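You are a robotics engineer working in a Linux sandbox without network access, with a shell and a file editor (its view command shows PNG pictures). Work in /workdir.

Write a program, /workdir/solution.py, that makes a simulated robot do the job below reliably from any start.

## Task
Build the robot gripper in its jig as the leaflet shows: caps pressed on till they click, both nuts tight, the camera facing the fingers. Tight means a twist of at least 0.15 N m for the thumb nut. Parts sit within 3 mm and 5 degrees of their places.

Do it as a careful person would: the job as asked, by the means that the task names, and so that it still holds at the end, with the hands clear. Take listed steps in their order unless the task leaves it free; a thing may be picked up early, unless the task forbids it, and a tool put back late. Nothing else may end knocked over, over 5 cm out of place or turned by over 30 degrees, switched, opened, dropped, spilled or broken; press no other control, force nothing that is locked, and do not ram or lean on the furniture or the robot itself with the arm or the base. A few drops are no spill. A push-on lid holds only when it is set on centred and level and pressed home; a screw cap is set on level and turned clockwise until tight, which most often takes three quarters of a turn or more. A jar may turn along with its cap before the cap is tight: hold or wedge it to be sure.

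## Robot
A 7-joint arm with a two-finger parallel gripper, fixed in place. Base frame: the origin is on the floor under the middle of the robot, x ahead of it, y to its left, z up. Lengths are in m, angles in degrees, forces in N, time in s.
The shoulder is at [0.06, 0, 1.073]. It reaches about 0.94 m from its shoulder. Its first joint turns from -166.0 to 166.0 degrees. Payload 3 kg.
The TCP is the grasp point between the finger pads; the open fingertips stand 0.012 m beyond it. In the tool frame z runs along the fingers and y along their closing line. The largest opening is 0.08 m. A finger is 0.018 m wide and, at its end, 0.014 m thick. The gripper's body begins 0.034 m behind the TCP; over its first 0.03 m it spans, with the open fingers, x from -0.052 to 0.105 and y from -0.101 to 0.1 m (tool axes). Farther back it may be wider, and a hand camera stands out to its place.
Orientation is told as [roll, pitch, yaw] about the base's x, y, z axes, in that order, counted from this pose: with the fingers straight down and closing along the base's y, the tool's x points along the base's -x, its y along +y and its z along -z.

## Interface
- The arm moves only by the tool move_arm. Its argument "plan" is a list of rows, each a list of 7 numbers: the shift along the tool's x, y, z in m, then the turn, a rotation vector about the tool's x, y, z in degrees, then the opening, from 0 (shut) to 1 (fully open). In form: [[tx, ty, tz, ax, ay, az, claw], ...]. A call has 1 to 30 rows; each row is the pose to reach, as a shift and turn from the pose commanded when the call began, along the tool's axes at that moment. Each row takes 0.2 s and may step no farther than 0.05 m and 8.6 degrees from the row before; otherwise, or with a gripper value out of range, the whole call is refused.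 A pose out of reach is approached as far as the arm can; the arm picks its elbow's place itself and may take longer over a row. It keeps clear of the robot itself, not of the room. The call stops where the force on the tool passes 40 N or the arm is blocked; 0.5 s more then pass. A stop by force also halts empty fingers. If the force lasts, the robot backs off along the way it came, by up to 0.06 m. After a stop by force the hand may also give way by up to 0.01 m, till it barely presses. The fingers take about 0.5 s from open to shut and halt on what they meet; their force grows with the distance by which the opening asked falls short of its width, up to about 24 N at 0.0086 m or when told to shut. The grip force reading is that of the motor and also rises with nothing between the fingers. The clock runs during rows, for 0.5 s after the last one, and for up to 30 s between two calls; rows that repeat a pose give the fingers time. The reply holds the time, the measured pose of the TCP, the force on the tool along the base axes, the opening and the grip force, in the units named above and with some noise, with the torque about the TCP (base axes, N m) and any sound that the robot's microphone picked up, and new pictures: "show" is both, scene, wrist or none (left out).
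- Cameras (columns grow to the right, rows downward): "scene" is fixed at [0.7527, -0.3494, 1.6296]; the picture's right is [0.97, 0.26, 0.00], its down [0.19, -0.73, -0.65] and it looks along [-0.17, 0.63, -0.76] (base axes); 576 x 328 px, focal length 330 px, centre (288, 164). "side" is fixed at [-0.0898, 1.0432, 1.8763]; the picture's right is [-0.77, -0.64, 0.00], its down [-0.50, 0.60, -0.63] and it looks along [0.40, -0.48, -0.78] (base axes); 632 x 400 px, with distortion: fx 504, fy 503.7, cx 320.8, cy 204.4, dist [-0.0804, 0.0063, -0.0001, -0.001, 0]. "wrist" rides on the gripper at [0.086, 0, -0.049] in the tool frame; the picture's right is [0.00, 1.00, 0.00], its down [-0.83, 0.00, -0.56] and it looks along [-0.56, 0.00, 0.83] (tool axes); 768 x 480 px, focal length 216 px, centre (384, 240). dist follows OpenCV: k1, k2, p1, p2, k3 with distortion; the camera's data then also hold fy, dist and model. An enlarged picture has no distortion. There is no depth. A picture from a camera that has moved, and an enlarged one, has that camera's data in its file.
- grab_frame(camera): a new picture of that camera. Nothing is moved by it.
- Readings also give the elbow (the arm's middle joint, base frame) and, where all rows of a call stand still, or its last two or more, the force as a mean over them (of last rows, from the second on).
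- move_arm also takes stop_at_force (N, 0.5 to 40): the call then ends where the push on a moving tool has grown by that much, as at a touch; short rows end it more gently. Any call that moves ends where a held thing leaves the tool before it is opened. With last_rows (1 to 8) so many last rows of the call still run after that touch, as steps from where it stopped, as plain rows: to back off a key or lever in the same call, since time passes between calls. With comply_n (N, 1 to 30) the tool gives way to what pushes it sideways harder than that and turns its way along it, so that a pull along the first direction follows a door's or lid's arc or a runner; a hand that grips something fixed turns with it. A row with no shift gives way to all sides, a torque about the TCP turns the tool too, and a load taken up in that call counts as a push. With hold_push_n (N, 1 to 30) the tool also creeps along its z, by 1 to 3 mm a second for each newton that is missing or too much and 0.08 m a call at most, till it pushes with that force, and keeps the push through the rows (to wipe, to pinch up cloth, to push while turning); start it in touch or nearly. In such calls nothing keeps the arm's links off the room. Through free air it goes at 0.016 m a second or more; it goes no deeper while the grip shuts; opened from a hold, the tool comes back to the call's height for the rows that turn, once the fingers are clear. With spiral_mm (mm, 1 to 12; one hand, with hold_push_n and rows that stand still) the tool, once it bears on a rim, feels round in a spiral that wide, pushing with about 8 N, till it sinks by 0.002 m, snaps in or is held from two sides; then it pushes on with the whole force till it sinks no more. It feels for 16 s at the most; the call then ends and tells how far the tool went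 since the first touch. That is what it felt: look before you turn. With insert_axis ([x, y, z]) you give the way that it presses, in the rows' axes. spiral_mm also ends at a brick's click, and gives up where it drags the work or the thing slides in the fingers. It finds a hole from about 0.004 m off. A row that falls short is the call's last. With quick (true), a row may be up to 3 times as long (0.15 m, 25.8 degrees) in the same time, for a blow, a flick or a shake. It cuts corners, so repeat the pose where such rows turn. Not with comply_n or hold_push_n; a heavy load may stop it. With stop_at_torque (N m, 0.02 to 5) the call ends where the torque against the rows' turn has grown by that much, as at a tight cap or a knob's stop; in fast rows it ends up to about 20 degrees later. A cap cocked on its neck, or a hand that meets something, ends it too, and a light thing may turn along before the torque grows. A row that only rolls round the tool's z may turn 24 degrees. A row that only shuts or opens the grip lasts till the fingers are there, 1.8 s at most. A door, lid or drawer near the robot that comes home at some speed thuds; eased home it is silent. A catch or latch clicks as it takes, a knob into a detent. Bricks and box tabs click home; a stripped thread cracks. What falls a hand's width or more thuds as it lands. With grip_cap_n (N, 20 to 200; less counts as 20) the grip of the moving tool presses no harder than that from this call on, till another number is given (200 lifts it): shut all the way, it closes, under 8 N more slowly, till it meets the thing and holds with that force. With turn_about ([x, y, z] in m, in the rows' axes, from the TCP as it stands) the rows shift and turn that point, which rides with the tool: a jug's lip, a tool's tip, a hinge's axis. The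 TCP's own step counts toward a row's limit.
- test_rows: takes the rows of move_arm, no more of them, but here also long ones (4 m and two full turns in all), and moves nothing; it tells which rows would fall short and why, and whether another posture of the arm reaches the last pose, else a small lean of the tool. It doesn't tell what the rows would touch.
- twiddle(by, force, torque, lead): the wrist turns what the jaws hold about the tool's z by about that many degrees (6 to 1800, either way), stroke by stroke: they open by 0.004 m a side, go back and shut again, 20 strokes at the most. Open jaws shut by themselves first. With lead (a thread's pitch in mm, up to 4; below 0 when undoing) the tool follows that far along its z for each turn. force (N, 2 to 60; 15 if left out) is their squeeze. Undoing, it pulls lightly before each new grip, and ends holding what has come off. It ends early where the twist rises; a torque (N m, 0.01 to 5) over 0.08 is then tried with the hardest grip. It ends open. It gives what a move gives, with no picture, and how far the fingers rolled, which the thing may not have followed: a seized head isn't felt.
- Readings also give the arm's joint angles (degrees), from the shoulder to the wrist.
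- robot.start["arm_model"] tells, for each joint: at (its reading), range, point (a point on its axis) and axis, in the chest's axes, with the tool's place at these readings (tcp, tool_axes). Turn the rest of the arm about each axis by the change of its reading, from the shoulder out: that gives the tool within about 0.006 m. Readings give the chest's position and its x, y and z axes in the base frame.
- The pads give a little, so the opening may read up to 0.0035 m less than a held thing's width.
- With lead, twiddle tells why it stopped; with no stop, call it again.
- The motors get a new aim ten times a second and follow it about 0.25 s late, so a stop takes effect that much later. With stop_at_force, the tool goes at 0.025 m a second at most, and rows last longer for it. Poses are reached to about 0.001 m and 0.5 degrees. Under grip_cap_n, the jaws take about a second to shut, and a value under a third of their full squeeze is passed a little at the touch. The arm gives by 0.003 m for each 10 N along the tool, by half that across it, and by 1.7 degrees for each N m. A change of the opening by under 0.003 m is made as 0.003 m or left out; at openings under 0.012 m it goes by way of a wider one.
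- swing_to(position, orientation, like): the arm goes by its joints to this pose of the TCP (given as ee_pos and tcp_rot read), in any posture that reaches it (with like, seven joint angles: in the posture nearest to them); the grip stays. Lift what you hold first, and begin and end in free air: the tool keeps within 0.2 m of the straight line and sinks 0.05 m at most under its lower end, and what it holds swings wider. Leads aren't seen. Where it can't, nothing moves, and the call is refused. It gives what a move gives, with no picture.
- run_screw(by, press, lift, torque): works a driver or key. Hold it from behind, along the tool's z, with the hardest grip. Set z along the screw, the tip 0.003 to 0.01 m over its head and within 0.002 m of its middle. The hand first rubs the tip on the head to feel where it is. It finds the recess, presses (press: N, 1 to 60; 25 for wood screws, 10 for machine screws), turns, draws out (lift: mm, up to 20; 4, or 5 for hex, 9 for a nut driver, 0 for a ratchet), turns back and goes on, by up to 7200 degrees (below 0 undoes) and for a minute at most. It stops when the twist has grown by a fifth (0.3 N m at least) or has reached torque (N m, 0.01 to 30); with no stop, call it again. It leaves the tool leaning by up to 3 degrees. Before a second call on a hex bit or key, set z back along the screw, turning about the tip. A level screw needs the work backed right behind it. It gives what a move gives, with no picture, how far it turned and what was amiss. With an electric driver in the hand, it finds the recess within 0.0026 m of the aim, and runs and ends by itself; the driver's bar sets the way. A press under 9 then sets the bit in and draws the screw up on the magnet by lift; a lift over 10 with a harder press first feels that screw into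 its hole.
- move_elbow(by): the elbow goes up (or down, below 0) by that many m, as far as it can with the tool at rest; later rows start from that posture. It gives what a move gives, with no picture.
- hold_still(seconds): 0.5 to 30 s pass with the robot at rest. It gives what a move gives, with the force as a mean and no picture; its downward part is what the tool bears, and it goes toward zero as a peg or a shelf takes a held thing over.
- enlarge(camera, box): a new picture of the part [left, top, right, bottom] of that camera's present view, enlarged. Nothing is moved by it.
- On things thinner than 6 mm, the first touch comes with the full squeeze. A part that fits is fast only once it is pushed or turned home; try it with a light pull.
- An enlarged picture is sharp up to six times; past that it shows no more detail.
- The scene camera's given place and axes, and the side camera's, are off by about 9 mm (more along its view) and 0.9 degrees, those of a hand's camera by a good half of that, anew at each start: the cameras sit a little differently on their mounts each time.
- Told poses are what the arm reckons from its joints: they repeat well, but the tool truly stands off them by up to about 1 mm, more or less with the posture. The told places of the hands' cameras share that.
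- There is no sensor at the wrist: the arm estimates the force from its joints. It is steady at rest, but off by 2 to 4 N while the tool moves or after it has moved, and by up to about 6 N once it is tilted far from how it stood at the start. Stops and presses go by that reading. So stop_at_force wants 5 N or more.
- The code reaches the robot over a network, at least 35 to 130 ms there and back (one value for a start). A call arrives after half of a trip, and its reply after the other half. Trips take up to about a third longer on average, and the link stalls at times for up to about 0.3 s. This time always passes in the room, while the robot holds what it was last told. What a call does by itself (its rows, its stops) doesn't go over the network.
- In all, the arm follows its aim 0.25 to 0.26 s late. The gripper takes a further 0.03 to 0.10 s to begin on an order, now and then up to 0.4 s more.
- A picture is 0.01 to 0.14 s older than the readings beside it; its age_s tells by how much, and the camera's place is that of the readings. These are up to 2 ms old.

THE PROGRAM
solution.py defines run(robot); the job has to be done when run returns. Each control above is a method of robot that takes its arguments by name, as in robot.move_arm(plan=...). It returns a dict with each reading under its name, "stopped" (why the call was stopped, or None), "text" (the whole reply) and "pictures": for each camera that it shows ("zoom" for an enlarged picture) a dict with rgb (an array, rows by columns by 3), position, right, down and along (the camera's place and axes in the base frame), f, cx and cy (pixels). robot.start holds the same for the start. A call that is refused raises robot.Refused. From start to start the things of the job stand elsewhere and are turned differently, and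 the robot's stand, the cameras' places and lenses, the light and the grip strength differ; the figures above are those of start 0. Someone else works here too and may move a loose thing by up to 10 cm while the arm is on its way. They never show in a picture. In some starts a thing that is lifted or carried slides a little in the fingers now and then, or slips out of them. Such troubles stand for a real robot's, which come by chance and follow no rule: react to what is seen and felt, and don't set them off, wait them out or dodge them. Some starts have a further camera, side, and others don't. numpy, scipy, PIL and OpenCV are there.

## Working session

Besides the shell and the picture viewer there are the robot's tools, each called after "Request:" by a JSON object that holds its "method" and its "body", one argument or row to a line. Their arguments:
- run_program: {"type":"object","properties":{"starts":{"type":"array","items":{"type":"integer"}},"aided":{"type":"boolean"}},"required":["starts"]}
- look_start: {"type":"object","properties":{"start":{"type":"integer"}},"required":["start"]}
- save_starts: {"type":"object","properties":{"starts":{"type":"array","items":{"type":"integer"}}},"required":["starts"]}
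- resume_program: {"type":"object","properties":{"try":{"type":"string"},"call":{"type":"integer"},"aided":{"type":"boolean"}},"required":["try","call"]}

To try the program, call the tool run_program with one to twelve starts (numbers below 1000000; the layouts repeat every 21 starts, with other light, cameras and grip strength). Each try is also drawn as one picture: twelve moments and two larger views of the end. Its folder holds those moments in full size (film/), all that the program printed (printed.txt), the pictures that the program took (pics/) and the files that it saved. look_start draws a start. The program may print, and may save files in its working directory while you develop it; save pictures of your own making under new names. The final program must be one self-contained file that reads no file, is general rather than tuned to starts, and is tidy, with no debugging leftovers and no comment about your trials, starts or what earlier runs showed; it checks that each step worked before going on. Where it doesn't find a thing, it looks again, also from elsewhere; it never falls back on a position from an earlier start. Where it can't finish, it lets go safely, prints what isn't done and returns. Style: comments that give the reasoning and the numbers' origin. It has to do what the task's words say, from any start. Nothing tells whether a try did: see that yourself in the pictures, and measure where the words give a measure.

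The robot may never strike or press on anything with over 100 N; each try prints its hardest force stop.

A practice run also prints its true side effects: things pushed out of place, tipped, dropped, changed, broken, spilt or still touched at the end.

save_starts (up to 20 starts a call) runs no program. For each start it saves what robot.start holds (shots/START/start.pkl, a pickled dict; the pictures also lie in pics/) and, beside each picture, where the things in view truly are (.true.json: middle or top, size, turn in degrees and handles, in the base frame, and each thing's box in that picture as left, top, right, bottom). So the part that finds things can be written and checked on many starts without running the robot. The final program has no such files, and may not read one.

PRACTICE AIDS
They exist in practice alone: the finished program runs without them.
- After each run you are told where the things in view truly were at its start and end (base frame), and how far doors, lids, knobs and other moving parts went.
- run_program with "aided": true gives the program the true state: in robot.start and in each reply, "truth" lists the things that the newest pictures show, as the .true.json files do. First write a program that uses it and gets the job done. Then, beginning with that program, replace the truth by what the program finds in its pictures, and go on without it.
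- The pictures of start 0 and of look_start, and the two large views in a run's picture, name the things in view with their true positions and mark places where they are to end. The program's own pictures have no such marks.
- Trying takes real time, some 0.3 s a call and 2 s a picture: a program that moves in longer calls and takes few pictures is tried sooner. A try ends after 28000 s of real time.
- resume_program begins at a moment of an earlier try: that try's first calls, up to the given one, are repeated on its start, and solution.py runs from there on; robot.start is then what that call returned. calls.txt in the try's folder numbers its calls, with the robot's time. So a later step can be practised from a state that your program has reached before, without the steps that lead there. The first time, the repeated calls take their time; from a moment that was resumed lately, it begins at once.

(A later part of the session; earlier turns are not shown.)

```bash
cd /workdir; cat src/50_find.py src/55_parts.py src/57_kinds.py
```

```text
# ---------------------------------------------------------------- finding things

JIG = jig_shape()


def find_jig(picture, table):
    """The jig's pose in a picture from above, or None. Rectangles of its plate's size are tried in turn."""
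    step, half = 2.0, 300
    centre = picture.on_level(picture.cx, 0.7 * picture.cy, table)[:2]
    (x0, y0, _), (x1, y1, top) = JIG.solids[0].min(0), JIG.solids[0].max(0)
    w, h = round((x1 - x0) / 2 / step), round((y1 - y0) / 2 / step)
    axis = (np.arange(2 * half) - half) * step
    uv = picture.project(level(np.stack(np.meshgrid(axis, axis), -1).reshape(-1, 2) + centre, table + top))
    plan = np.c_[sample(picture.blurred(1), uv).mean(1), picture.inside(uv)].reshape(2 * half, -1, 2)
    guesses = []
    for yaw in range(0, 180, 3):
        turned = cv2.warpAffine(plan, cv2.getRotationMatrix2D((half, half), yaw, 1), plan.shape[:2])
        slopes = np.array([cv2.Sobel(turned[..., 0], -1, *order) for order in ((1, 0), (0, 1))])
        slopes *= turned[..., 1] / (np.hypot(*slopes) + 0.04)
        long, short = (np.sqrt(cv2.dilate(np.abs(cv2.blur(s * np.abs(s), size)), np.ones((3, 3))))
                       for s, size in zip(slopes, ((1, 2 * h), (2 * w, 1))))
        score = sum(np.roll(long, s * w, 1) + np.roll(short, s * h, 0) for s in (-1, 1))
        for _ in range(4):
            v, u = np.unravel_index(score.argmax(), score.shape)
            guesses.append((score[v, u], pose(*centre, table, yaw) @ pose(axis[u], axis[v])))
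            score[max(v - 8, 0):v + 9, max(u - 8, 0):u + 9] = 0
    view, best = inv(picture.camera), (0.6, None)        # the jig itself gets 0.7 or more, other things up to 0.55
    for _, plate in sorted(guesses, key=lambda guess: -guess[0])[:20]:
        for flip in (0, 180):
            T = plate @ pose(yaw=flip) @ pose(0, -(y0 + y1) / 2)
            fit = Fit([(picture, JIG, lambda x: view @ T @ twist(x), ())], [8, 8, 10, 0.5, 0.5, 4], (6, 4, 2.5, 1.5))
            if fit.support > best[0] and fit.count > 200:
                best = fit.support, T @ twist(fit.x)
    return best[1]


def find_jaws(picture, mount):
    """A first correction of the camera's mount, which may be a centimetre off, from a picture of the fingers."""
    sights = [(picture, jaws_shape(round(picture.width, 1)), lambda x: inv(mount @ twist(x)), ())]
    starts = [(x, y, z, 0, 0, 0) for x in range(-12, 13, 4) for y in range(-12, 13, 4) for z in range(-12, 13, 6)]
    fits = [Fit(sights, [20, 20, 20, 0, 0, 0.5], (3, 1.5, 0.7), start) for start in starts]
    return mount @ twist(max(fits, key=lambda fit: fit.count).x)


def calibrate(mount, jig, views, close):
    """The camera's mount and the jig's pose that agree with views of the jig and a close one of the fingers."""
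    def seen(k):                             # each view also gets an error of the arm's own, x[10 + 6 k:]
        back = inv(views[k].tool) @ jig
        return lambda x: inv(twist(x[10 + 6 * k:16 + 6 * k]) @ mount @ twist(x[:6])) @ back @ pose(*x[6:10])

    sights = [(view, JIG, seen(k), [(jaws_shape(round(view.width)), inv(mount))]) for k, view in enumerate(views)]
    sights.append((close, jaws_shape(round(close.width, 1)), lambda x: inv(mount @ twist(x[:6])), ()))
    spread = [2, 2, 2, 0.7, 0.7, 0.7, 5, 5, 8, 1] + [0.3, 0.3, 0.3, 0.06, 0.06, 0.06] * len(views)
    fit = Fit(sights, spread, (5, 4, 3, 2, 1.2, 0.7, 0.45, 0.45))
    return mount @ twist(fit.x[:6]), jig @ pose(*fit.x[6:10]), fit.support


# The parts' ranges of hue once the table is taken as white. Gleaming brass overexposes and so turns greenish.
HUES = {"red": (-15, 12.5), "orange": (12.5, 33), "yellow": (33, 85), "green": (110, 146), "teal": (169, 203),
        "blue": (203, 237)}
TELLING = ["black", *HUES]
BENCH = rect(-600, 600, -200, 500)           # the table top in the jig's axes
FIXTURES = [(board_shape(420), (-40, 250), 16), (board_shape(210), (360, 220), 20),
            (spool_shape(), (-456, 370), 0), (holder_shape(), (-405, 0), 0)]


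def find_fixture(pictures, shape, near, swing):
    """A fixture's pose within 0.1 m and `swing` degrees of `near`, or None: the strongest outlines, then a fit."""
    shifts = level(np.stack(np.meshgrid(*[np.arange(-100, 101, 4.0)] * 2), -1).reshape(-1, 2), 0)
    best = 0.5, None
    for picture in pictures:
        view = inv(picture.camera)
        blockers = [(jaws_shape(round(picture.width)), view @ picture.tool)]
        if picture.inside(picture.project(apply(near, shape.corners))).mean() < 0.9:
            continue
        edges = Edges(picture, shape, view @ near, blockers, 240)
        points, across = edges.points[edges.outline], edges.across[edges.outline]
        gap, guesses = max(3 * edges.scale, 1.5), []
        for yaw in range(-swing, swing + 1, 2):
            uv = picture.project(apply(near @ pose(yaw=yaw), points) + shifts[:, None])
            step = np.subtract(*(sample(picture.blurred(gap / 3), uv + s * gap * across) for s in (-1, 1)))
            score = np.minimum(np.linalg.norm(step, axis=2), 0.08).sum(1)
            guesses += [(score[k], shifted(near @ pose(yaw=yaw), *shifts[k])) for k in np.argsort(-score)[:6]]
        for _, T in sorted(guesses, key=lambda guess: -guess[0])[:6]:
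            fit = Fit([(picture, shape, lambda x: view @ T @ pose(*x), blockers)], [10, 10, 0, swing], (6, 4, 2))
            if fit.support > best[0]:
                best = fit.support, T @ pose(*fit.x)
    return best[1]


def paint(size, project, eye, shape, T):
    """An image that tells for each pixel which of the shape's solids shows there, counted from 1."""
    image = np.zeros(size[::-1], np.uint8)
    away = apply(T, shape.centres) - eye
    for k in np.argsort(-np.linalg.norm(away * (0.5, 0.5, 1), axis=1)):
        outline = np.clip(project(apply(T, shape.solids[k])), -2000, 2000)
        cv2.fillConvexPoly(image, cv2.convexHull((16 * outline).astype(np.int32)), int(k + 1), shift=4)
    return image


class Colours:
    """A picture shrunk to about a pixel a millimetre and sorted into the telling colours.

    What lies off the table or behind a known thing of a like colour counts neither for nor against a part.
    """

    def __init__(self, picture, jig, known):
        self.picture, self.eye, self.table = picture, picture.camera[:3, 3], jig[2, 3]
        distance = np.linalg.norm(picture.on_level(picture.cx, picture.cy, self.table) - self.eye)
        self.shrink = min(1.0, 1.2 * distance / picture.f)
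        self.scale = self.shrink * picture.f / distance
        small = cv2.resize(picture.rgb, None, fx=self.shrink, fy=self.shrink, interpolation=cv2.INTER_AREA)
        size = small.shape[1::-1]
        grid = np.stack(np.meshgrid(*(np.arange(n) for n in size)), -1).reshape(-1, 2)
        spots = apply(inv(jig), self.on_level(grid, self.table)).reshape(*small.shape)
        bench = ((spots[..., :2] > BENCH.min(0) + 2) & (spots[..., :2] < BENCH.max(0) - 2)).all(-1)
        open_ = {colour: bench.copy() for colour in TELLING}
        for shape, T in known:
            if apply(inv(picture.camera) @ T, shape.corners)[:, 2].min() > 5:
                hidden = grow(paint(size, self.project, self.eye, shape, T) > 0, 1.5 * self.scale)
                for colour in TELLING:
                    if colour == "black" or colour in shape.colours or "white" in shape.colours:
                        open_[colour] &= ~hidden
        bare = small[open_["black"]] if open_["black"].sum() > 100 else small.reshape(-1, 3)
        white = np.median(bare[bare.sum(1) >= np.median(bare.sum(1))], axis=0)
        hue, purity, light = cv2.split(cv2.cvtColor((small / white).astype(np.float32), cv2.COLOR_RGB2HSV))
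        around = cv2.morphologyEx(light, cv2.MORPH_CLOSE, np.ones((round(35 * self.scale),) * 2))
        vivid = (purity > 0.3) & (purity * light > 0.11)
        shows = {colour: vivid & ((hue - low) % 360 < high - low) for colour, (low, high) in HUES.items()}
        dark = light < 0.6 * np.clip(around, 0.72, 1)    # black parts are 0.2 to 0.45 as bright as the table
        shows["black"] = dark & ~np.any(list(shows.values()), axis=0)
        self.open = {colour: open_[colour].astype(np.float32) for colour in TELLING}
        self.shows = {colour: shows[colour] * self.open[colour] for colour in TELLING}

    def project(self, points):
        return (self.picture.project(points) + 0.5) * self.shrink - 0.5

    def on_level(self, uv, z):
        return self.picture.on_level(*((np.asarray(uv) + 0.5) / self.shrink - 0.5).T, z)

    def blobs(self, colour):
        """Centre, size and area of each patch of a colour."""
        joined = cv2.morphologyEx(self.shows[colour].astype(np.uint8), cv2.MORPH_CLOSE, np.ones((3, 3)))
        _, _, stats, centres = cv2.connectedComponentsWithStats(joined)
        return [(c, s[2:4], s[4]) for c, s in zip(centres[1:], stats[1:]) if s[4] > 25 * self.scale ** 2]

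    def area(self, kind, T):
        """How many pixels of its telling colour a part at this pose shows."""
        shift = 150 - self.project(apply(T, kind.middle))
        which = paint((300, 300), lambda points: self.project(points) + shift, self.eye, kind.shape, T)
        return (np.array(["", *kind.shape.colours]) == kind.colour)[which].sum()

    def match(self, kind, T, blob_size):
        """Slides the look of a part at pose T over a blob: how well it agrees at best (0 to 1), and at which pose."""
        uv = self.project(apply(T, kind.shape.corners))
        margin = round(6 * self.scale)
        corner = np.floor(uv.min(0)).astype(int) - margin
        size = np.ceil(uv.max(0)).astype(int) + margin - corner
        which = paint(size, lambda points: self.project(points) - corner, self.eye, kind.shape, T)
        names = np.array(["clear", *kind.shape.colours])
        looks = {colour: (names == colour)[which] for colour in TELLING if colour in names}
        rim = grow(np.any(list(looks.values()), axis=0), margin) & ~grow((names != "clear")[which], 1)
        slack = np.maximum(blob_size - np.ptp(uv, axis=0), 0).astype(int) // 2 + round(14 * self.scale)

        def slide(image, look):
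            window = cv2.warpAffine(image, np.c_[np.eye(2), slack - corner], tuple(size + 2 * slack))
            return cv2.matchTemplate(window, look.astype(np.float32), cv2.TM_CCORR)

        agreed = sum(slide(self.shows[colour], look) for colour, look in looks.items())
        due = sum(slide(self.open[colour], look) for colour, look in looks.items())
        whole = sum(look.sum() for look in looks.values())
        score = agreed / (due + 0.3 * (whole - due) + slide(self.shows[kind.colour], rim) + 1)
        v, u = np.unravel_index(score.argmax(), score.shape)
        middle = apply(T, kind.middle)
        moved = self.on_level(self.project(middle) + (u, v) - slack, middle[2])
        return float(score[v, u]), shifted(T, *(moved - middle))


def grow(mask, pixels):
    size = 2 * max(1, round(pixels)) + 1
    return cv2.dilate(mask.astype(np.uint8), cv2.getStructuringElement(cv2.MORPH_ELLIPSE, (size, size))) > 0


def find_parts(picture, jig, known, kinds):
    """(score, kind, pose) of whatever stands on the table in this picture and looks like one of these kinds."""
    known = known + [(jaws_shape(round(picture.width)), picture.tool)]
    colours, view, found = Colours(picture, jig, known), inv(picture.camera), []
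    blockers = [(shape, view @ T) for shape, T in known]
    for kind in kinds:
        for centre, size, area in colours.blobs(kind.colour):
            spot = pose(*colours.on_level(centre, colours.table + kind.middle[2])[:2], colours.table)
            guesses = [spot @ pose(yaw=yaw) @ pose(*-kind.middle[:2]) for yaw in range(0, kind.period or 1, 10)]
            areas = [colours.area(kind, T) for T in guesses[::9]]
            if not 0.35 * min(areas) < area < 2.6 * max(areas):      # half hidden, or touching its twin
                continue
            matches = [colours.match(kind, T, size) for T in guesses]
            scores = np.array([score for score, _ in matches])
            peaks = (scores >= np.roll(scores, 1)) & (scores >= np.roll(scores, -1)) & (scores > 0.45)
            for k in sorted(np.flatnonzero(peaks), key=lambda k: -scores[k])[:4]:
                T = matches[k][1]
                fit = Fit([(picture, kind.shape, lambda x: view @ T @ about(kind.middle, pose(*x)), blockers)],
                          [4, 4, 0, 8 * bool(kind.period)], (4, 3, 2, 1.2) if kind.period else (2, 1.2))
                T = T @ about(kind.middle, pose(*fit.x))
                found.append((colours.match(kind, T, 0)[0] * fit.support, kind, T))
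    return found


def about(point, T):
    """The motion T, made about this point."""
    return pose(*point) @ T @ pose(*-np.asarray(point))


# ---------------------------------------------------------------- the parts and the leaflet's steps

# A hold: where the fingertips go in the part's axes, the way the jaws close (None: any way, the place is round),
# the width between them, and how much worse it is than the part's best hold.
Hold = collections.namedtuple("Hold", "x y z closing width cost")


def underside(shape):
    """Points 3 mm apart on a shape as seen from below, and up to 8 mm round it."""
    lowest = np.full((300, 300), np.inf, np.float32)
    for solid in sorted(shape.solids, key=lambda solid: -solid[:, 2].min()):
        cv2.fillConvexPoly(lowest, cv2.convexHull(np.rint(solid[:, :2] + 150).astype(np.int32)), solid[:, 2].min())
    lowest = cv2.erode(lowest, cv2.getStructuringElement(cv2.MORPH_ELLIPSE, (17, 17)))[::3, ::3]
    rows, columns = np.nonzero(lowest < 1000)
    return np.c_[3 * columns - 150, 3 * rows - 150, lowest[rows, columns]]


class Kind:
    """A sort of part: its shape, the colour to find it by, the turn after which it is the same, and its holds.

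    twins: turns after which it looks nearly the same, and which only a close picture tells apart.
    """

    def __init__(self, name, shape, colour, period, holds, twins=()):
        self.name, self.shape, self.colour, self.period, self.twins = name, shape, colour, period, twins
        self.holds = [Hold(*hold) for hold in holds]
        plan = paint((300, 300), lambda points: points[:, :2] + 150, (0, 0, 1e4), shape, np.eye(4))
        rows, columns = np.nonzero((np.array(["", *shape.colours]) == colour)[plan])
        height = np.mean([c[2] for c, shade in zip(shape.centres, shape.colours) if shade == colour])
        self.middle = np.array([columns.mean() - 150, rows.mean() - 150, height])     # of what has that colour
        self.height = shape.corners[:, 2].max()
        self.underside = underside(shape)


def link_kind(name, colour, tooth_angles=()):
    return Kind(name, link_shape(colour, tooth_angles), colour, 360, [(0, 0, 11.2, None, 14, 0), (36, 0, 1.8, 90, 14, 1)])


def finger_kind(colour, side):
    holds = [(5, 21, 1.8, -13.2, 16, 0), (14.6, 50, 1.8, -22.5, 16, 0.5), (21.5, SLOT[1], 6, 0, 15.8, 3),
             (21.5, SLOT[1], 6, 90, 34, 3)]
    return Kind(colour + " finger", finger_shape(colour, side), colour, 360,
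                [(side * x, y, z, side * closing, width, cost) for x, y, z, closing, width, cost in holds])


FRAME = Kind("frame", frame_shape(), "black", 360,       # across two pins near its middle, or by its block
             [(0, 0, 24, 0, 41, 0), (0, -55, 17, 0, 31.2, 4), (14, 17, 24, 103.2, 40, 3), (-14, 17, 24, 76.8, 40, 3)])
SERVO = Kind("servo", servo_shape(), "black", 360,       # a stud stands beside its seat, so the first hold is offset
             [(0, -7.5, 30.5, 0, 39.6, 0), (0, 0, 30.5, 0, 39.6, 0), (0, 0, 30, 90, 19.7, 0)], [180])
PINION = Kind("pinion", pinion_shape(), "yellow", 90, [(0, 0, 11.2, None, 16, 0)], [30, 60])
ORANGE_LINK = link_kind("orange gear link", "orange", range(50, 311, 20))
BLUE_LINK = link_kind("blue gear link", "blue", range(40, 321, 20))
GUIDE = link_kind("guide link", "green")
ORANGE_FINGER, BLUE_FINGER = finger_kind("orange", -1), finger_kind("blue", 1)
CAP = Kind("cap", cap_shape(), "black", 0, [(0, 0, 2.2, None, 16, 0)])
PAD = Kind("pad", pad_shape(), "red", 360, [(-5.6, 0, 11.5, 0, 16.2, 0), (-10, 0, 11.5, 90, 31.4, 1)])
COVER = Kind("cover", cover_shape(), "black", 360, [(0, 17, 8.2, 0, 25.6, 0), (0, 17, 8.2, 90, 17.7, 0.5)])
NUT = Kind("nut", nut_shape(), "yellow", 0, [(0, 0, 4.5, None, 21.6, 0)])
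CAMERA = Kind("camera", camera_shape(), "teal", 360, [(0, 0, 19, 0, 29.9, 0), (0, 2.9, 19, 90, 23.8, 1.5)], [180])


class Step:
    """One part's place in the jig's axes.

    entry: how far above its seat it may first touch something. hosts: two of its points, each with the step whose
    part carries it (None: the jig). slide: how far above its seat it may be let go, being guided by then.
    """

    def __init__(self, name, kind, seat, entry, hosts, slide=0.0):
        self.name, self.kind, self.seat, self.entry, self.hosts, self.slide = name, kind, seat, entry, hosts, slide


def on(host):
    return [((0, 0, 0), host), ((20, 0, 0), host)]


def leaflet():
    """The steps in the leaflet's order. Its last step has the nuts and the camera: the nuts need the room first."""
    frame = Step("frame", FRAME, pose(z=31.4), 9.4, on(None), 3)
    servo = Step("servo", SERVO, frame.seat @ pose(8, -30, -18.2), 26.5, on(frame), 8)
    pinion = Step("pinion", PINION, servo.seat @ pose(10, 0, 40.3), 9.8, on(servo), 2)
    gears, guides, fingers, caps, pads = [], [], [], [], []
    for side, word, gear_kind, finger_kind_ in ((1, "right", ORANGE_LINK, ORANGE_FINGER), (-1, "left", BLUE_LINK, BLUE_FINGER)):
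        gear, guide = (Step(f"{word} {name} link", kind, pose(side * x, y, 52.8, 90 - side * (90 - LINK_ANGLE)), 27.6,
                            [((0, 0, 0), frame), ((LINK, 0, 0), None)], 3)
                       for name, kind, (x, y) in (("gear", gear_kind, GEAR_PIVOT), ("guide", GUIDE, GUIDE_PIVOT)))
        finger = Step(f"{word} finger", finger_kind_, pose(*apply(gear.seat, (LINK, 0, 9.75))), 17.3,
                      [((0, 0, 0), gear), ((-8 * side, 34, 0), guide)], 3)
        gears, guides, fingers = gears + [gear], guides + [guide], fingers + [finger]
        caps += [Step(f"cap of the {link.name}", CAP, link.seat @ pose(LINK, 0, 20), 7, on(link)) for link in (gear, guide)]
        pads += [Step(f"{word} pad", PAD, finger.seat @ pose(-side * SLOT[0], SLOT[1], 3.2, 90 - 90 * side), 13.9,
                      on(finger), 5)]
    cover = Step("cover", COVER, frame.seat @ pose(z=42), 17, on(frame), 2)
    nuts = [Step(f"{word} nut", NUT, cover.seat @ pose(side * STUD[0], STUD[1], 5.9), 11.1, on(frame))
            for side, word in ((1, "right"), (-1, "left"))]
    camera = Step("camera", CAMERA, cover.seat @ pose(0, 17, 8), 11.9, on(cover))
    return [frame, servo, pinion, *gears, *guides, *fingers, *caps, *pads, cover, *nuts, camera]


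STEPS = leaflet()
```

```bash
cd /workdir; cat src/60_plan.py src/70_bench.py
```

```text
# ---------------------------------------------------------------- planning holds and ways

class Relief:
    """The height of whatever stands on the bench, in cells of half a millimetre."""

    def __init__(self, jig, things):
        self.to_cells = np.diag([2.0, 2, 1, 1]) @ pose(*(100 - BENCH.min(0))) @ inv(jig)
        self.heights = np.zeros((2 * (np.ptp(BENCH, axis=0) + 200)).astype(int)[::-1], np.float32)
        solids = [apply(self.to_cells @ T, solid) for shape, T in things for solid in shape.solids]
        for solid in sorted(solids, key=lambda solid: solid[:, 2].max()):
            outline = cv2.convexHull((16 * solid[:, :2]).astype(np.int32))
            cv2.fillConvexPoly(self.heights, outline, float(solid[:, 2].max()), shift=4)

    def rise(self, T, points):
        """How far these points, at pose T, have to be raised to be clear of everything (below 0: they are)."""
        cells = apply(self.to_cells @ T, points)
        u, v = np.clip(np.rint(cells[:, :2]).astype(int), 0, np.array(self.heights.shape[::-1]) - 1).T
        return float((self.heights[v, u] - cells[:, 2]).max())


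def skin(x0, x1, y0, y1, z, spacing, filled=True):
    """Points on a level rectangle, or only on its rim."""
    axes = [np.linspace(a, b, math.ceil((b - a) / spacing) + 1) for a, b in ((x0, x1), (y0, y1))]
    grid = np.stack(np.meshgrid(*axes), -1).reshape(-1, 2)
    return level(grid if filled else grid[np.isin(grid[:, 0], (x0, x1)) | np.isin(grid[:, 1], (y0, y1))], z)


@functools.lru_cache(maxsize=256)
def hand_points(narrowest, widest, margin):
    """Points of what the hand sweeps between two openings, in the tool's axes, grown sideways by margin.

    Felt against the jig's posts, a finger is 14.7 mm thick over its last 15 mm and then swells by 0.57 mm a mm.
    """
    points = []
    for height in (0, 3, 7, 11, 15, 18, 21, 24, 27, 30, 34, 38):
        half, thick = 8.8 + 0.04 * height + margin, 14.7 + 0.57 * max(height - 15, 0) + margin
        finger = skin(-half, half, narrowest / 2, widest / 2 + thick, TIP + 0.7 - height, 2.5, height == 0)
        points += [finger, finger * (1, -1, 1)]
    m = 2 + margin
    points += [skin(-22 - m, 22 + m, -102 - m, 102 + m, -32, 3.3), skin(-33 - m, 33 + m, -104 - m, 104 + m, -43, 4, False),
               skin(-52 - m, -20, -22 - m, 22 + m, -38, 4), skin(20, 68, -16 - m, 16 + m, -46, 4),
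               skin(66 - m, 105 + m, -16 - m, 16 + m, -31, 4)]                 # body, cable box, camera's arm, camera
    points += [skin(-55 - m, 105 + m, -104 - m, 104 + m, -75, 12, False)]
    points += [level(ring(0, 0, 65 + m), z) for z in (-110, -150, -200)]       # wrist
    return np.concatenate(points)


def in_reach(T):
    """The arm's links span 0.719 m to the wrist, which is 0.207 m behind the TCP and 0.088 m to the side."""
    flange = T[:3, 3] - 207 * T[:3, 2] - SHOULDER
    along = flange @ T[:3, 2]
    span = math.hypot(along, math.sqrt(flange @ flange - along ** 2) - 88)
    return span < 709 and -98 < unpack(T)[5] < 188       # the last joint ends at about -105 and 195 degrees


# A grasp: the hold, the tool's pose in the part's axes, its pitch, the opening that it comes with, its cost and,
# if it suits the part's seat, the part's pose there, the opening to leave with and the height to let go at.
Grasp = collections.namedtuple("Grasp", "hold tool pitch opening cost seat")


def grasps(kind, pitches=(0,)):
    """All ways of putting the tool on a part's holds, best first."""
    out = []
    for hold in kind.holds:
        for closing in range(0, 360, 10) if hold.closing is None else (hold.closing, hold.closing + 180):
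            for pitch in pitches:
                # A pitched fingertip meets the part with its low corner, so that corner goes near the hold.
                corner = -np.clip(pitch / 5, -3, 3)
                z = hold.z + (8.8 - abs(corner)) * abs(math.sin(math.radians(pitch)))
                for aside in (0, -3, 3):
                    T = tool_pose(hold.x, hold.y, z, closing - 90, pitch) @ pose(aside - corner, 0, -TIP)
                    out.append(Grasp(hold, T, pitch, 0, hold.cost + abs(pitch) / 8 + 0.7 * abs(aside), None))
    return sorted(out, key=lambda grasp: grasp.cost)


# The gap between each finger and the part, the room kept round the fingers, and the cost of having no more.
ROOMS = ((5.0, 5.0, 0.0), (4.0, 2.5, 0.6), (3.0, 1.5, 1.4), (2.2, 0.9, 3.0))


def roomiest(relief, T, width, slide=0.0):
    """(cost, opening, rise) of the roomiest way to stand at T with open jaws, raised by `slide` at most; or None."""
    options = []
    for gap, margin, cost in ROOMS:
        rise = max(relief.rise(T, hand_points(width + 2.4, width + 2 * gap, margin)), 0.0)
        if rise <= slide:
            options.append((cost + 0.5 * rise, width + 2 * gap, rise))
        if rise == 0:
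            break
    return min(options, default=None)


def turns(kind):
    """The turns about its own axis that leave a part looking the same."""
    return [pose(yaw=yaw) for yaw in range(0, 360, kind.period or 10)]


def seatings(relief, step, seat):
    """For each upright grasp that suits the seat: (cost, the part's pose there, opening, rise)."""
    found, tried = {}, {}
    for k, grasp in enumerate(grasps(step.kind)):
        for turn in turns(step.kind):
            T = seat @ turn @ grasp.tool
            key = grasp.hold, tuple(np.rint(T[:2].ravel() * 20))
            if key not in tried:
                tried[key] = in_reach(T) and roomiest(relief, T, grasp.hold.width, step.slide)
            if tried[key]:
                cost = tried[key][0] + abs(unpack(T)[5] - 30) / 150
                if cost < found.get(k, (np.inf,))[0]:
                    found[k] = (cost, seat @ turn, *tried[key][1:])
    return found


def best_grasp(relief, T, options):
    """The best of these grasps for a part at pose T, with its opening and whole cost; None if none has room."""
    best = None
    for grasp in sorted(options, key=lambda grasp: grasp.cost):
        if best and grasp.cost >= best.cost:
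            break
        room = in_reach(T @ grasp.tool) and roomiest(relief, T @ grasp.tool, grasp.hold.width)
        if room:
            cost = grasp.cost + room[0] + abs(unpack(T @ grasp.tool)[5] - 30) / 150
            if not best or cost < best.cost:
                best = grasp._replace(opening=room[1], cost=cost)
    return best


def way(relief, start, end, points, clearance):
    """Poses from start to end: straight up, across with this clearance under these points of the tool, and down."""
    path = [start] + between(start, end, clearance / 3, 2.5)
    along = np.r_[0, np.cumsum([max(np.linalg.norm(b[:2, 3] - a[:2, 3]), 4) for a, b in zip(path, path[1:])])]
    need = np.array([T[2, 3] + max(relief.rise(T, points) + clearance, 0) for T in path])
    if len(path) < 4:                        # hardly a move: the points' own margin covers it
        return between(start, end, clearance / 2) + [end] * 2
    z = (need - np.maximum(np.abs(along[:, None] - along) - clearance, 0)).max(1)    # rises early, at 45 degrees
    z = np.minimum(np.maximum.accumulate(z), np.maximum.accumulate(z[::-1])[::-1])
    across = [shifted(T, z=height - T[2, 3]) for T, height in zip(path, z)]
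    up, down = between(start, across[0], clearance), between(across[-1], end, clearance / 2)
    # The arm follows a quarter of a second late; a repeated pose keeps it from cutting a corner.
    return up + across[:1] + across[3::3] + across[-1:] * 2 + down + [end] * 2


# ---------------------------------------------------------------- knowing the bench

TABLE = 735.0                                # a first guess; the calibration measures it
TOUCH = 6                                    # N; the force reading wanders by up to 4 N on the move
Loose = collections.namedtuple("Loose", "score kind T")


class GiveUp(Exception):
    """The job can't be taken any further."""


def overlap(a, b):
    """Do two sightings claim the same piece of the table?"""
    plans = [cv2.convexHull(apply(part.T, part.kind.shape.corners)[:, :2].astype(np.float32)) for part in (a, b)]
    return cv2.intersectConvexConvex(*plans)[0] > 0.25 * min(cv2.contourArea(plan) for plan in plans)


def around(point, radius, height=0.0):
    return box(-radius, radius, -radius, radius, 0, height) + point


class Bench:
    """What stands where, and the looking that keeps this up to date."""

    def __init__(self, arm):
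        self.arm, self.jig, self.fixtures, self.loose, self.built = arm, None, [], [], []

    def things(self, without=None):
        """(shape, pose) of everything known."""
        return ([(JIG, self.jig)] + self.fixtures + [(step.kind.shape, self.jig @ step.seat) for step in self.built]
                + [(part.kind.shape, part.T) for part in self.loose if part is not without])

    def relief(self, *more):
        return Relief(self.jig, self.things() + list(more))

    def blockers(self, picture, things):
        view = inv(picture.camera)
        return [(shape, view @ T) for shape, T in things + [(jaws_shape(round(picture.width)), picture.tool)]]

    def travel(self, T, load=None):
        """Takes the tool, and a load given by points in its axes, over everything known to T. False if stopped.

        On the move the arm strays by up to half a row's length, so it leaves and enters close quarters slowly,
        and its rows between them are no longer than its clearance.
        """
        arm, relief = self.arm, self.relief()
        points, clearance = hand_points(round(arm.width), round(max(arm.width, arm.opening)), 8.0), 40.0
        if load is not None:
            points, clearance = np.r_[points, load], 17.0
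        start, end = (shifted(U, z=max(relief.rise(U, points) + 12, 0)) for U in (arm.T, T))
        return arm.follow(between(arm.T, start, 6) + way(relief, start, end, points, clearance)) \
            and (end[2, 3] == T[2, 3] or arm.feel(T, 4, TOUCH))

    def set_up(self):
        """Finds the jig, and uses it to find out how the hand's camera really sits."""
        arm = self.arm
        arm.go(shifted(arm.T, z=max(0.0, TABLE + 300 - arm.T[2, 3])))
        scene = told_pose(arm.robot.start["pictures"]["scene"])      # that camera looks at the place of work
        aim = scene[:3, 3] + scene[:3, 2] * (TABLE - scene[2, 3]) / scene[2, 2]
        radius, close = np.clip(np.linalg.norm(aim[:2] - SHOULDER[:2]) - 20, 400, 700), None
        for turn in (0, -20, 20, -45, 45, -80, 80):
            way_out = azimuth(aim) + turn
            arm.go(tool_pose(*(SHOULDER[:2] + radius * heading(way_out)), TABLE + 300, way_out, 8))
            if close is None:
                arm.grip(30)
                close = arm.look(apply(arm.T, box(-12, 12, -32, 32, -10, 14)))
                arm.mount = find_jaws(close, arm.mount)
                arm.grip(80)
            jig = find_jig(arm.look(), TABLE)
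            if jig is not None and self.calibrate(pose(*jig[:2, 3], TABLE, yaw_of(jig)), close):
                return
        raise GiveUp("the jig wasn't found")

    def calibrate(self, jig, close):
        arm, views, middle = self.arm, [], apply(jig, (0, 20, 135))
        for yaw in azimuth(middle) + np.array([-80, 5, 90, 170]):
            arm.go(tool_pose(*(middle[:2] + 10 * heading(yaw)), middle[2], yaw))
            views.append(arm.look(apply(jig, JIG.corners)))
        arm.go(shifted(arm.T, z=165))
        mount, jig, support = calibrate(arm.mount, jig, views, close)
        if support > 0.6:
            arm.mount, self.jig = mount, jig
        return self.jig is not None

    def overhead(self, x, y, turn=0.0, pitch=8.0, height=340.0):
        """A tool pose above a point of the jig's axes, drawn in toward the robot as far as the reach needs."""
        place = apply(self.jig, (x, y, height))
        out = place[:2] - SHOULDER[:2]
        place[:2] = SHOULDER[:2] + out * min(1.0, 690 / np.linalg.norm(out))
        return tool_pose(*place, azimuth(place) + np.clip(wrap(yaw_of(self.jig) + 90 + turn - azimuth(place) - 45) + 45,
                                                          -90, 180), pitch)

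    def find_fixtures(self):
        """The leaflet, the poster, the spool and the stand: the hand must miss them, and their colours mislead."""
        arm, pictures, missing = self.arm, [], list(FIXTURES)
        for stands in ((200, -200), (380, 0, -380)):
            for x in stands:
                arm.go(self.overhead(x, 0, pitch=-25, height=330))
                pictures.append(arm.look())
            for fixture in list(missing):
                shape, near, swing = fixture
                T = find_fixture(pictures, shape, self.jig @ pose(*near), swing)
                if T is not None:
                    self.fixtures.append((shape, T))
                    missing.remove(fixture)
            if not missing:
                break

    def scan(self, turn=0.0, until=None):
        """Looks over the whole bench in eight tiles, or till a part of one kind is seen."""
        for x in (-420, -140, 140, 420):
            self.travel(self.overhead(x, 35, turn))
            for near, far in ((-205, 70), (-10, 265)):
                self.review(self.arm.look(apply(self.jig, box(x - 190, x + 190, near, far, 0, 1))))
            if until and self.sightings(until):
                break

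    def sightings(self, kind):
        return sorted((part for part in self.loose if part.kind is kind), key=lambda part: -part.score)

    def review(self, picture):
        """Brings the list of loose parts up to date with what a picture shows."""
        def in_view(part):
            points = apply(inv(picture.camera) @ part.T, part.kind.shape.points[::8])
            hidden = [shape.hides(inv(T)[:3, 3], apply(inv(T), points), 0)
                      for shape, T in self.blockers(picture, self.things(part))]
            return picture.inside(picture.pixels(points), 4).all() and np.any(hidden, axis=0).mean() < 0.2

        def rated(score, kind, T):           # a part that is still where it was keeps its better score
            there = [part.score for part in due if part.kind is kind and np.abs(part.T - T).max() < 4
                     and abs(wrap(yaw_of(part.T) - yaw_of(T), kind.period or 1)) < 8]
            return Loose(max([score] + there) if score > 0.25 else score, kind, T)

        due = [part for part in self.loose if in_view(part)]
        self.forget(*due)
        kinds = list(dict.fromkeys(step.kind for step in STEPS if step not in self.built))
        for least in (0.55, 0.3):            # the sure ones first: they may hide others, or be taken for them
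            found = [rated(*found) for found in find_parts(picture, self.jig, self.things(), kinds)]
            for part in sorted(found, key=lambda part: -part.score):
                if part.score > least and not any(overlap(part, other) for other in self.loose):
                    self.loose.append(part)

    def forget(self, *parts):
        self.loose = [other for other in self.loose if not any(other is part for part in parts)]

    def refit(self, part, picture, twins=()):
        """A loose part's pose from its edges in a picture, and the fit's support."""
        kind, view, blockers = part.kind, inv(picture.camera), self.blockers(picture, self.things(part))
        fits = []
        for T in (part.T @ pose(yaw=yaw) for yaw in (0, *twins)):
            sights = [(picture, kind.shape, lambda x: view @ T @ about(kind.middle, pose(*x)), blockers)]
            fit = Fit(sights, [2, 2, 0.6, 4 * bool(kind.period)], (3, 2, 1.2, 0.7, 0.45))
            fits.append((fit.share, T @ about(kind.middle, pose(*fit.x)), fit.support))
        return max(fits, key=lambda fit: fit[0])[1:]

    def measure(self, picture, others):
        """The poses of the jig (None) and the built parts as the arm must reckon them from where it now stands.

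        The arm errs by up to 1 mm with its posture, and each part has some 0.5 mm of play in its seat.
        """
        view, focus = inv(picture.camera), apply(self.jig, (0, 0, 50))
        things = {None: (JIG, self.jig), **{step: (step.kind.shape, self.jig @ step.seat) for step in self.built}}

        def placed(step, x):
            T = about(focus, twist(x[:6])) @ things[step][1]
            k = 6 + 3 * self.built.index(step) if step else 0
            return T @ pose(x[k], x[k + 1], 0, x[k + 2]) if step else T

        sights = [(picture, things[step][0], lambda x, step=step: view @ placed(step, x),
                   self.blockers(picture, [thing for key, thing in things.items() if key is not step] + others))
                  for step in things]
        play = [value for step in self.built for value in (0.7, 0.7, 1.5 * bool(step.kind.period))]
        fit = Fit(sights, [0.8, 0.8, 0.6, 0.1, 0.1, 0.2] + play, (3.5, 2.5, 1.8, 1.2, 0.7, 0.45))
        return {step: placed(step, fit.x) for step in things}


def seat_among(step, seen):
    """A step's seat, given where its hosts were seen."""
    ends = [apply(seen[host] @ (inv(host.seat) if host else np.eye(4)) @ step.seat, point) for point, host in step.hosts]
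    nominal = seen[None] @ step.seat
    (x, y, _), (dx, dy, _) = apply(inv(nominal), ends[0]), nominal[:3, :3].T @ (ends[1] - ends[0])
    due = step.hosts[1][0]
    return nominal @ pose(x, y, 0, math.degrees(math.atan2(dy, dx) - math.atan2(due[1], due[0])))
```

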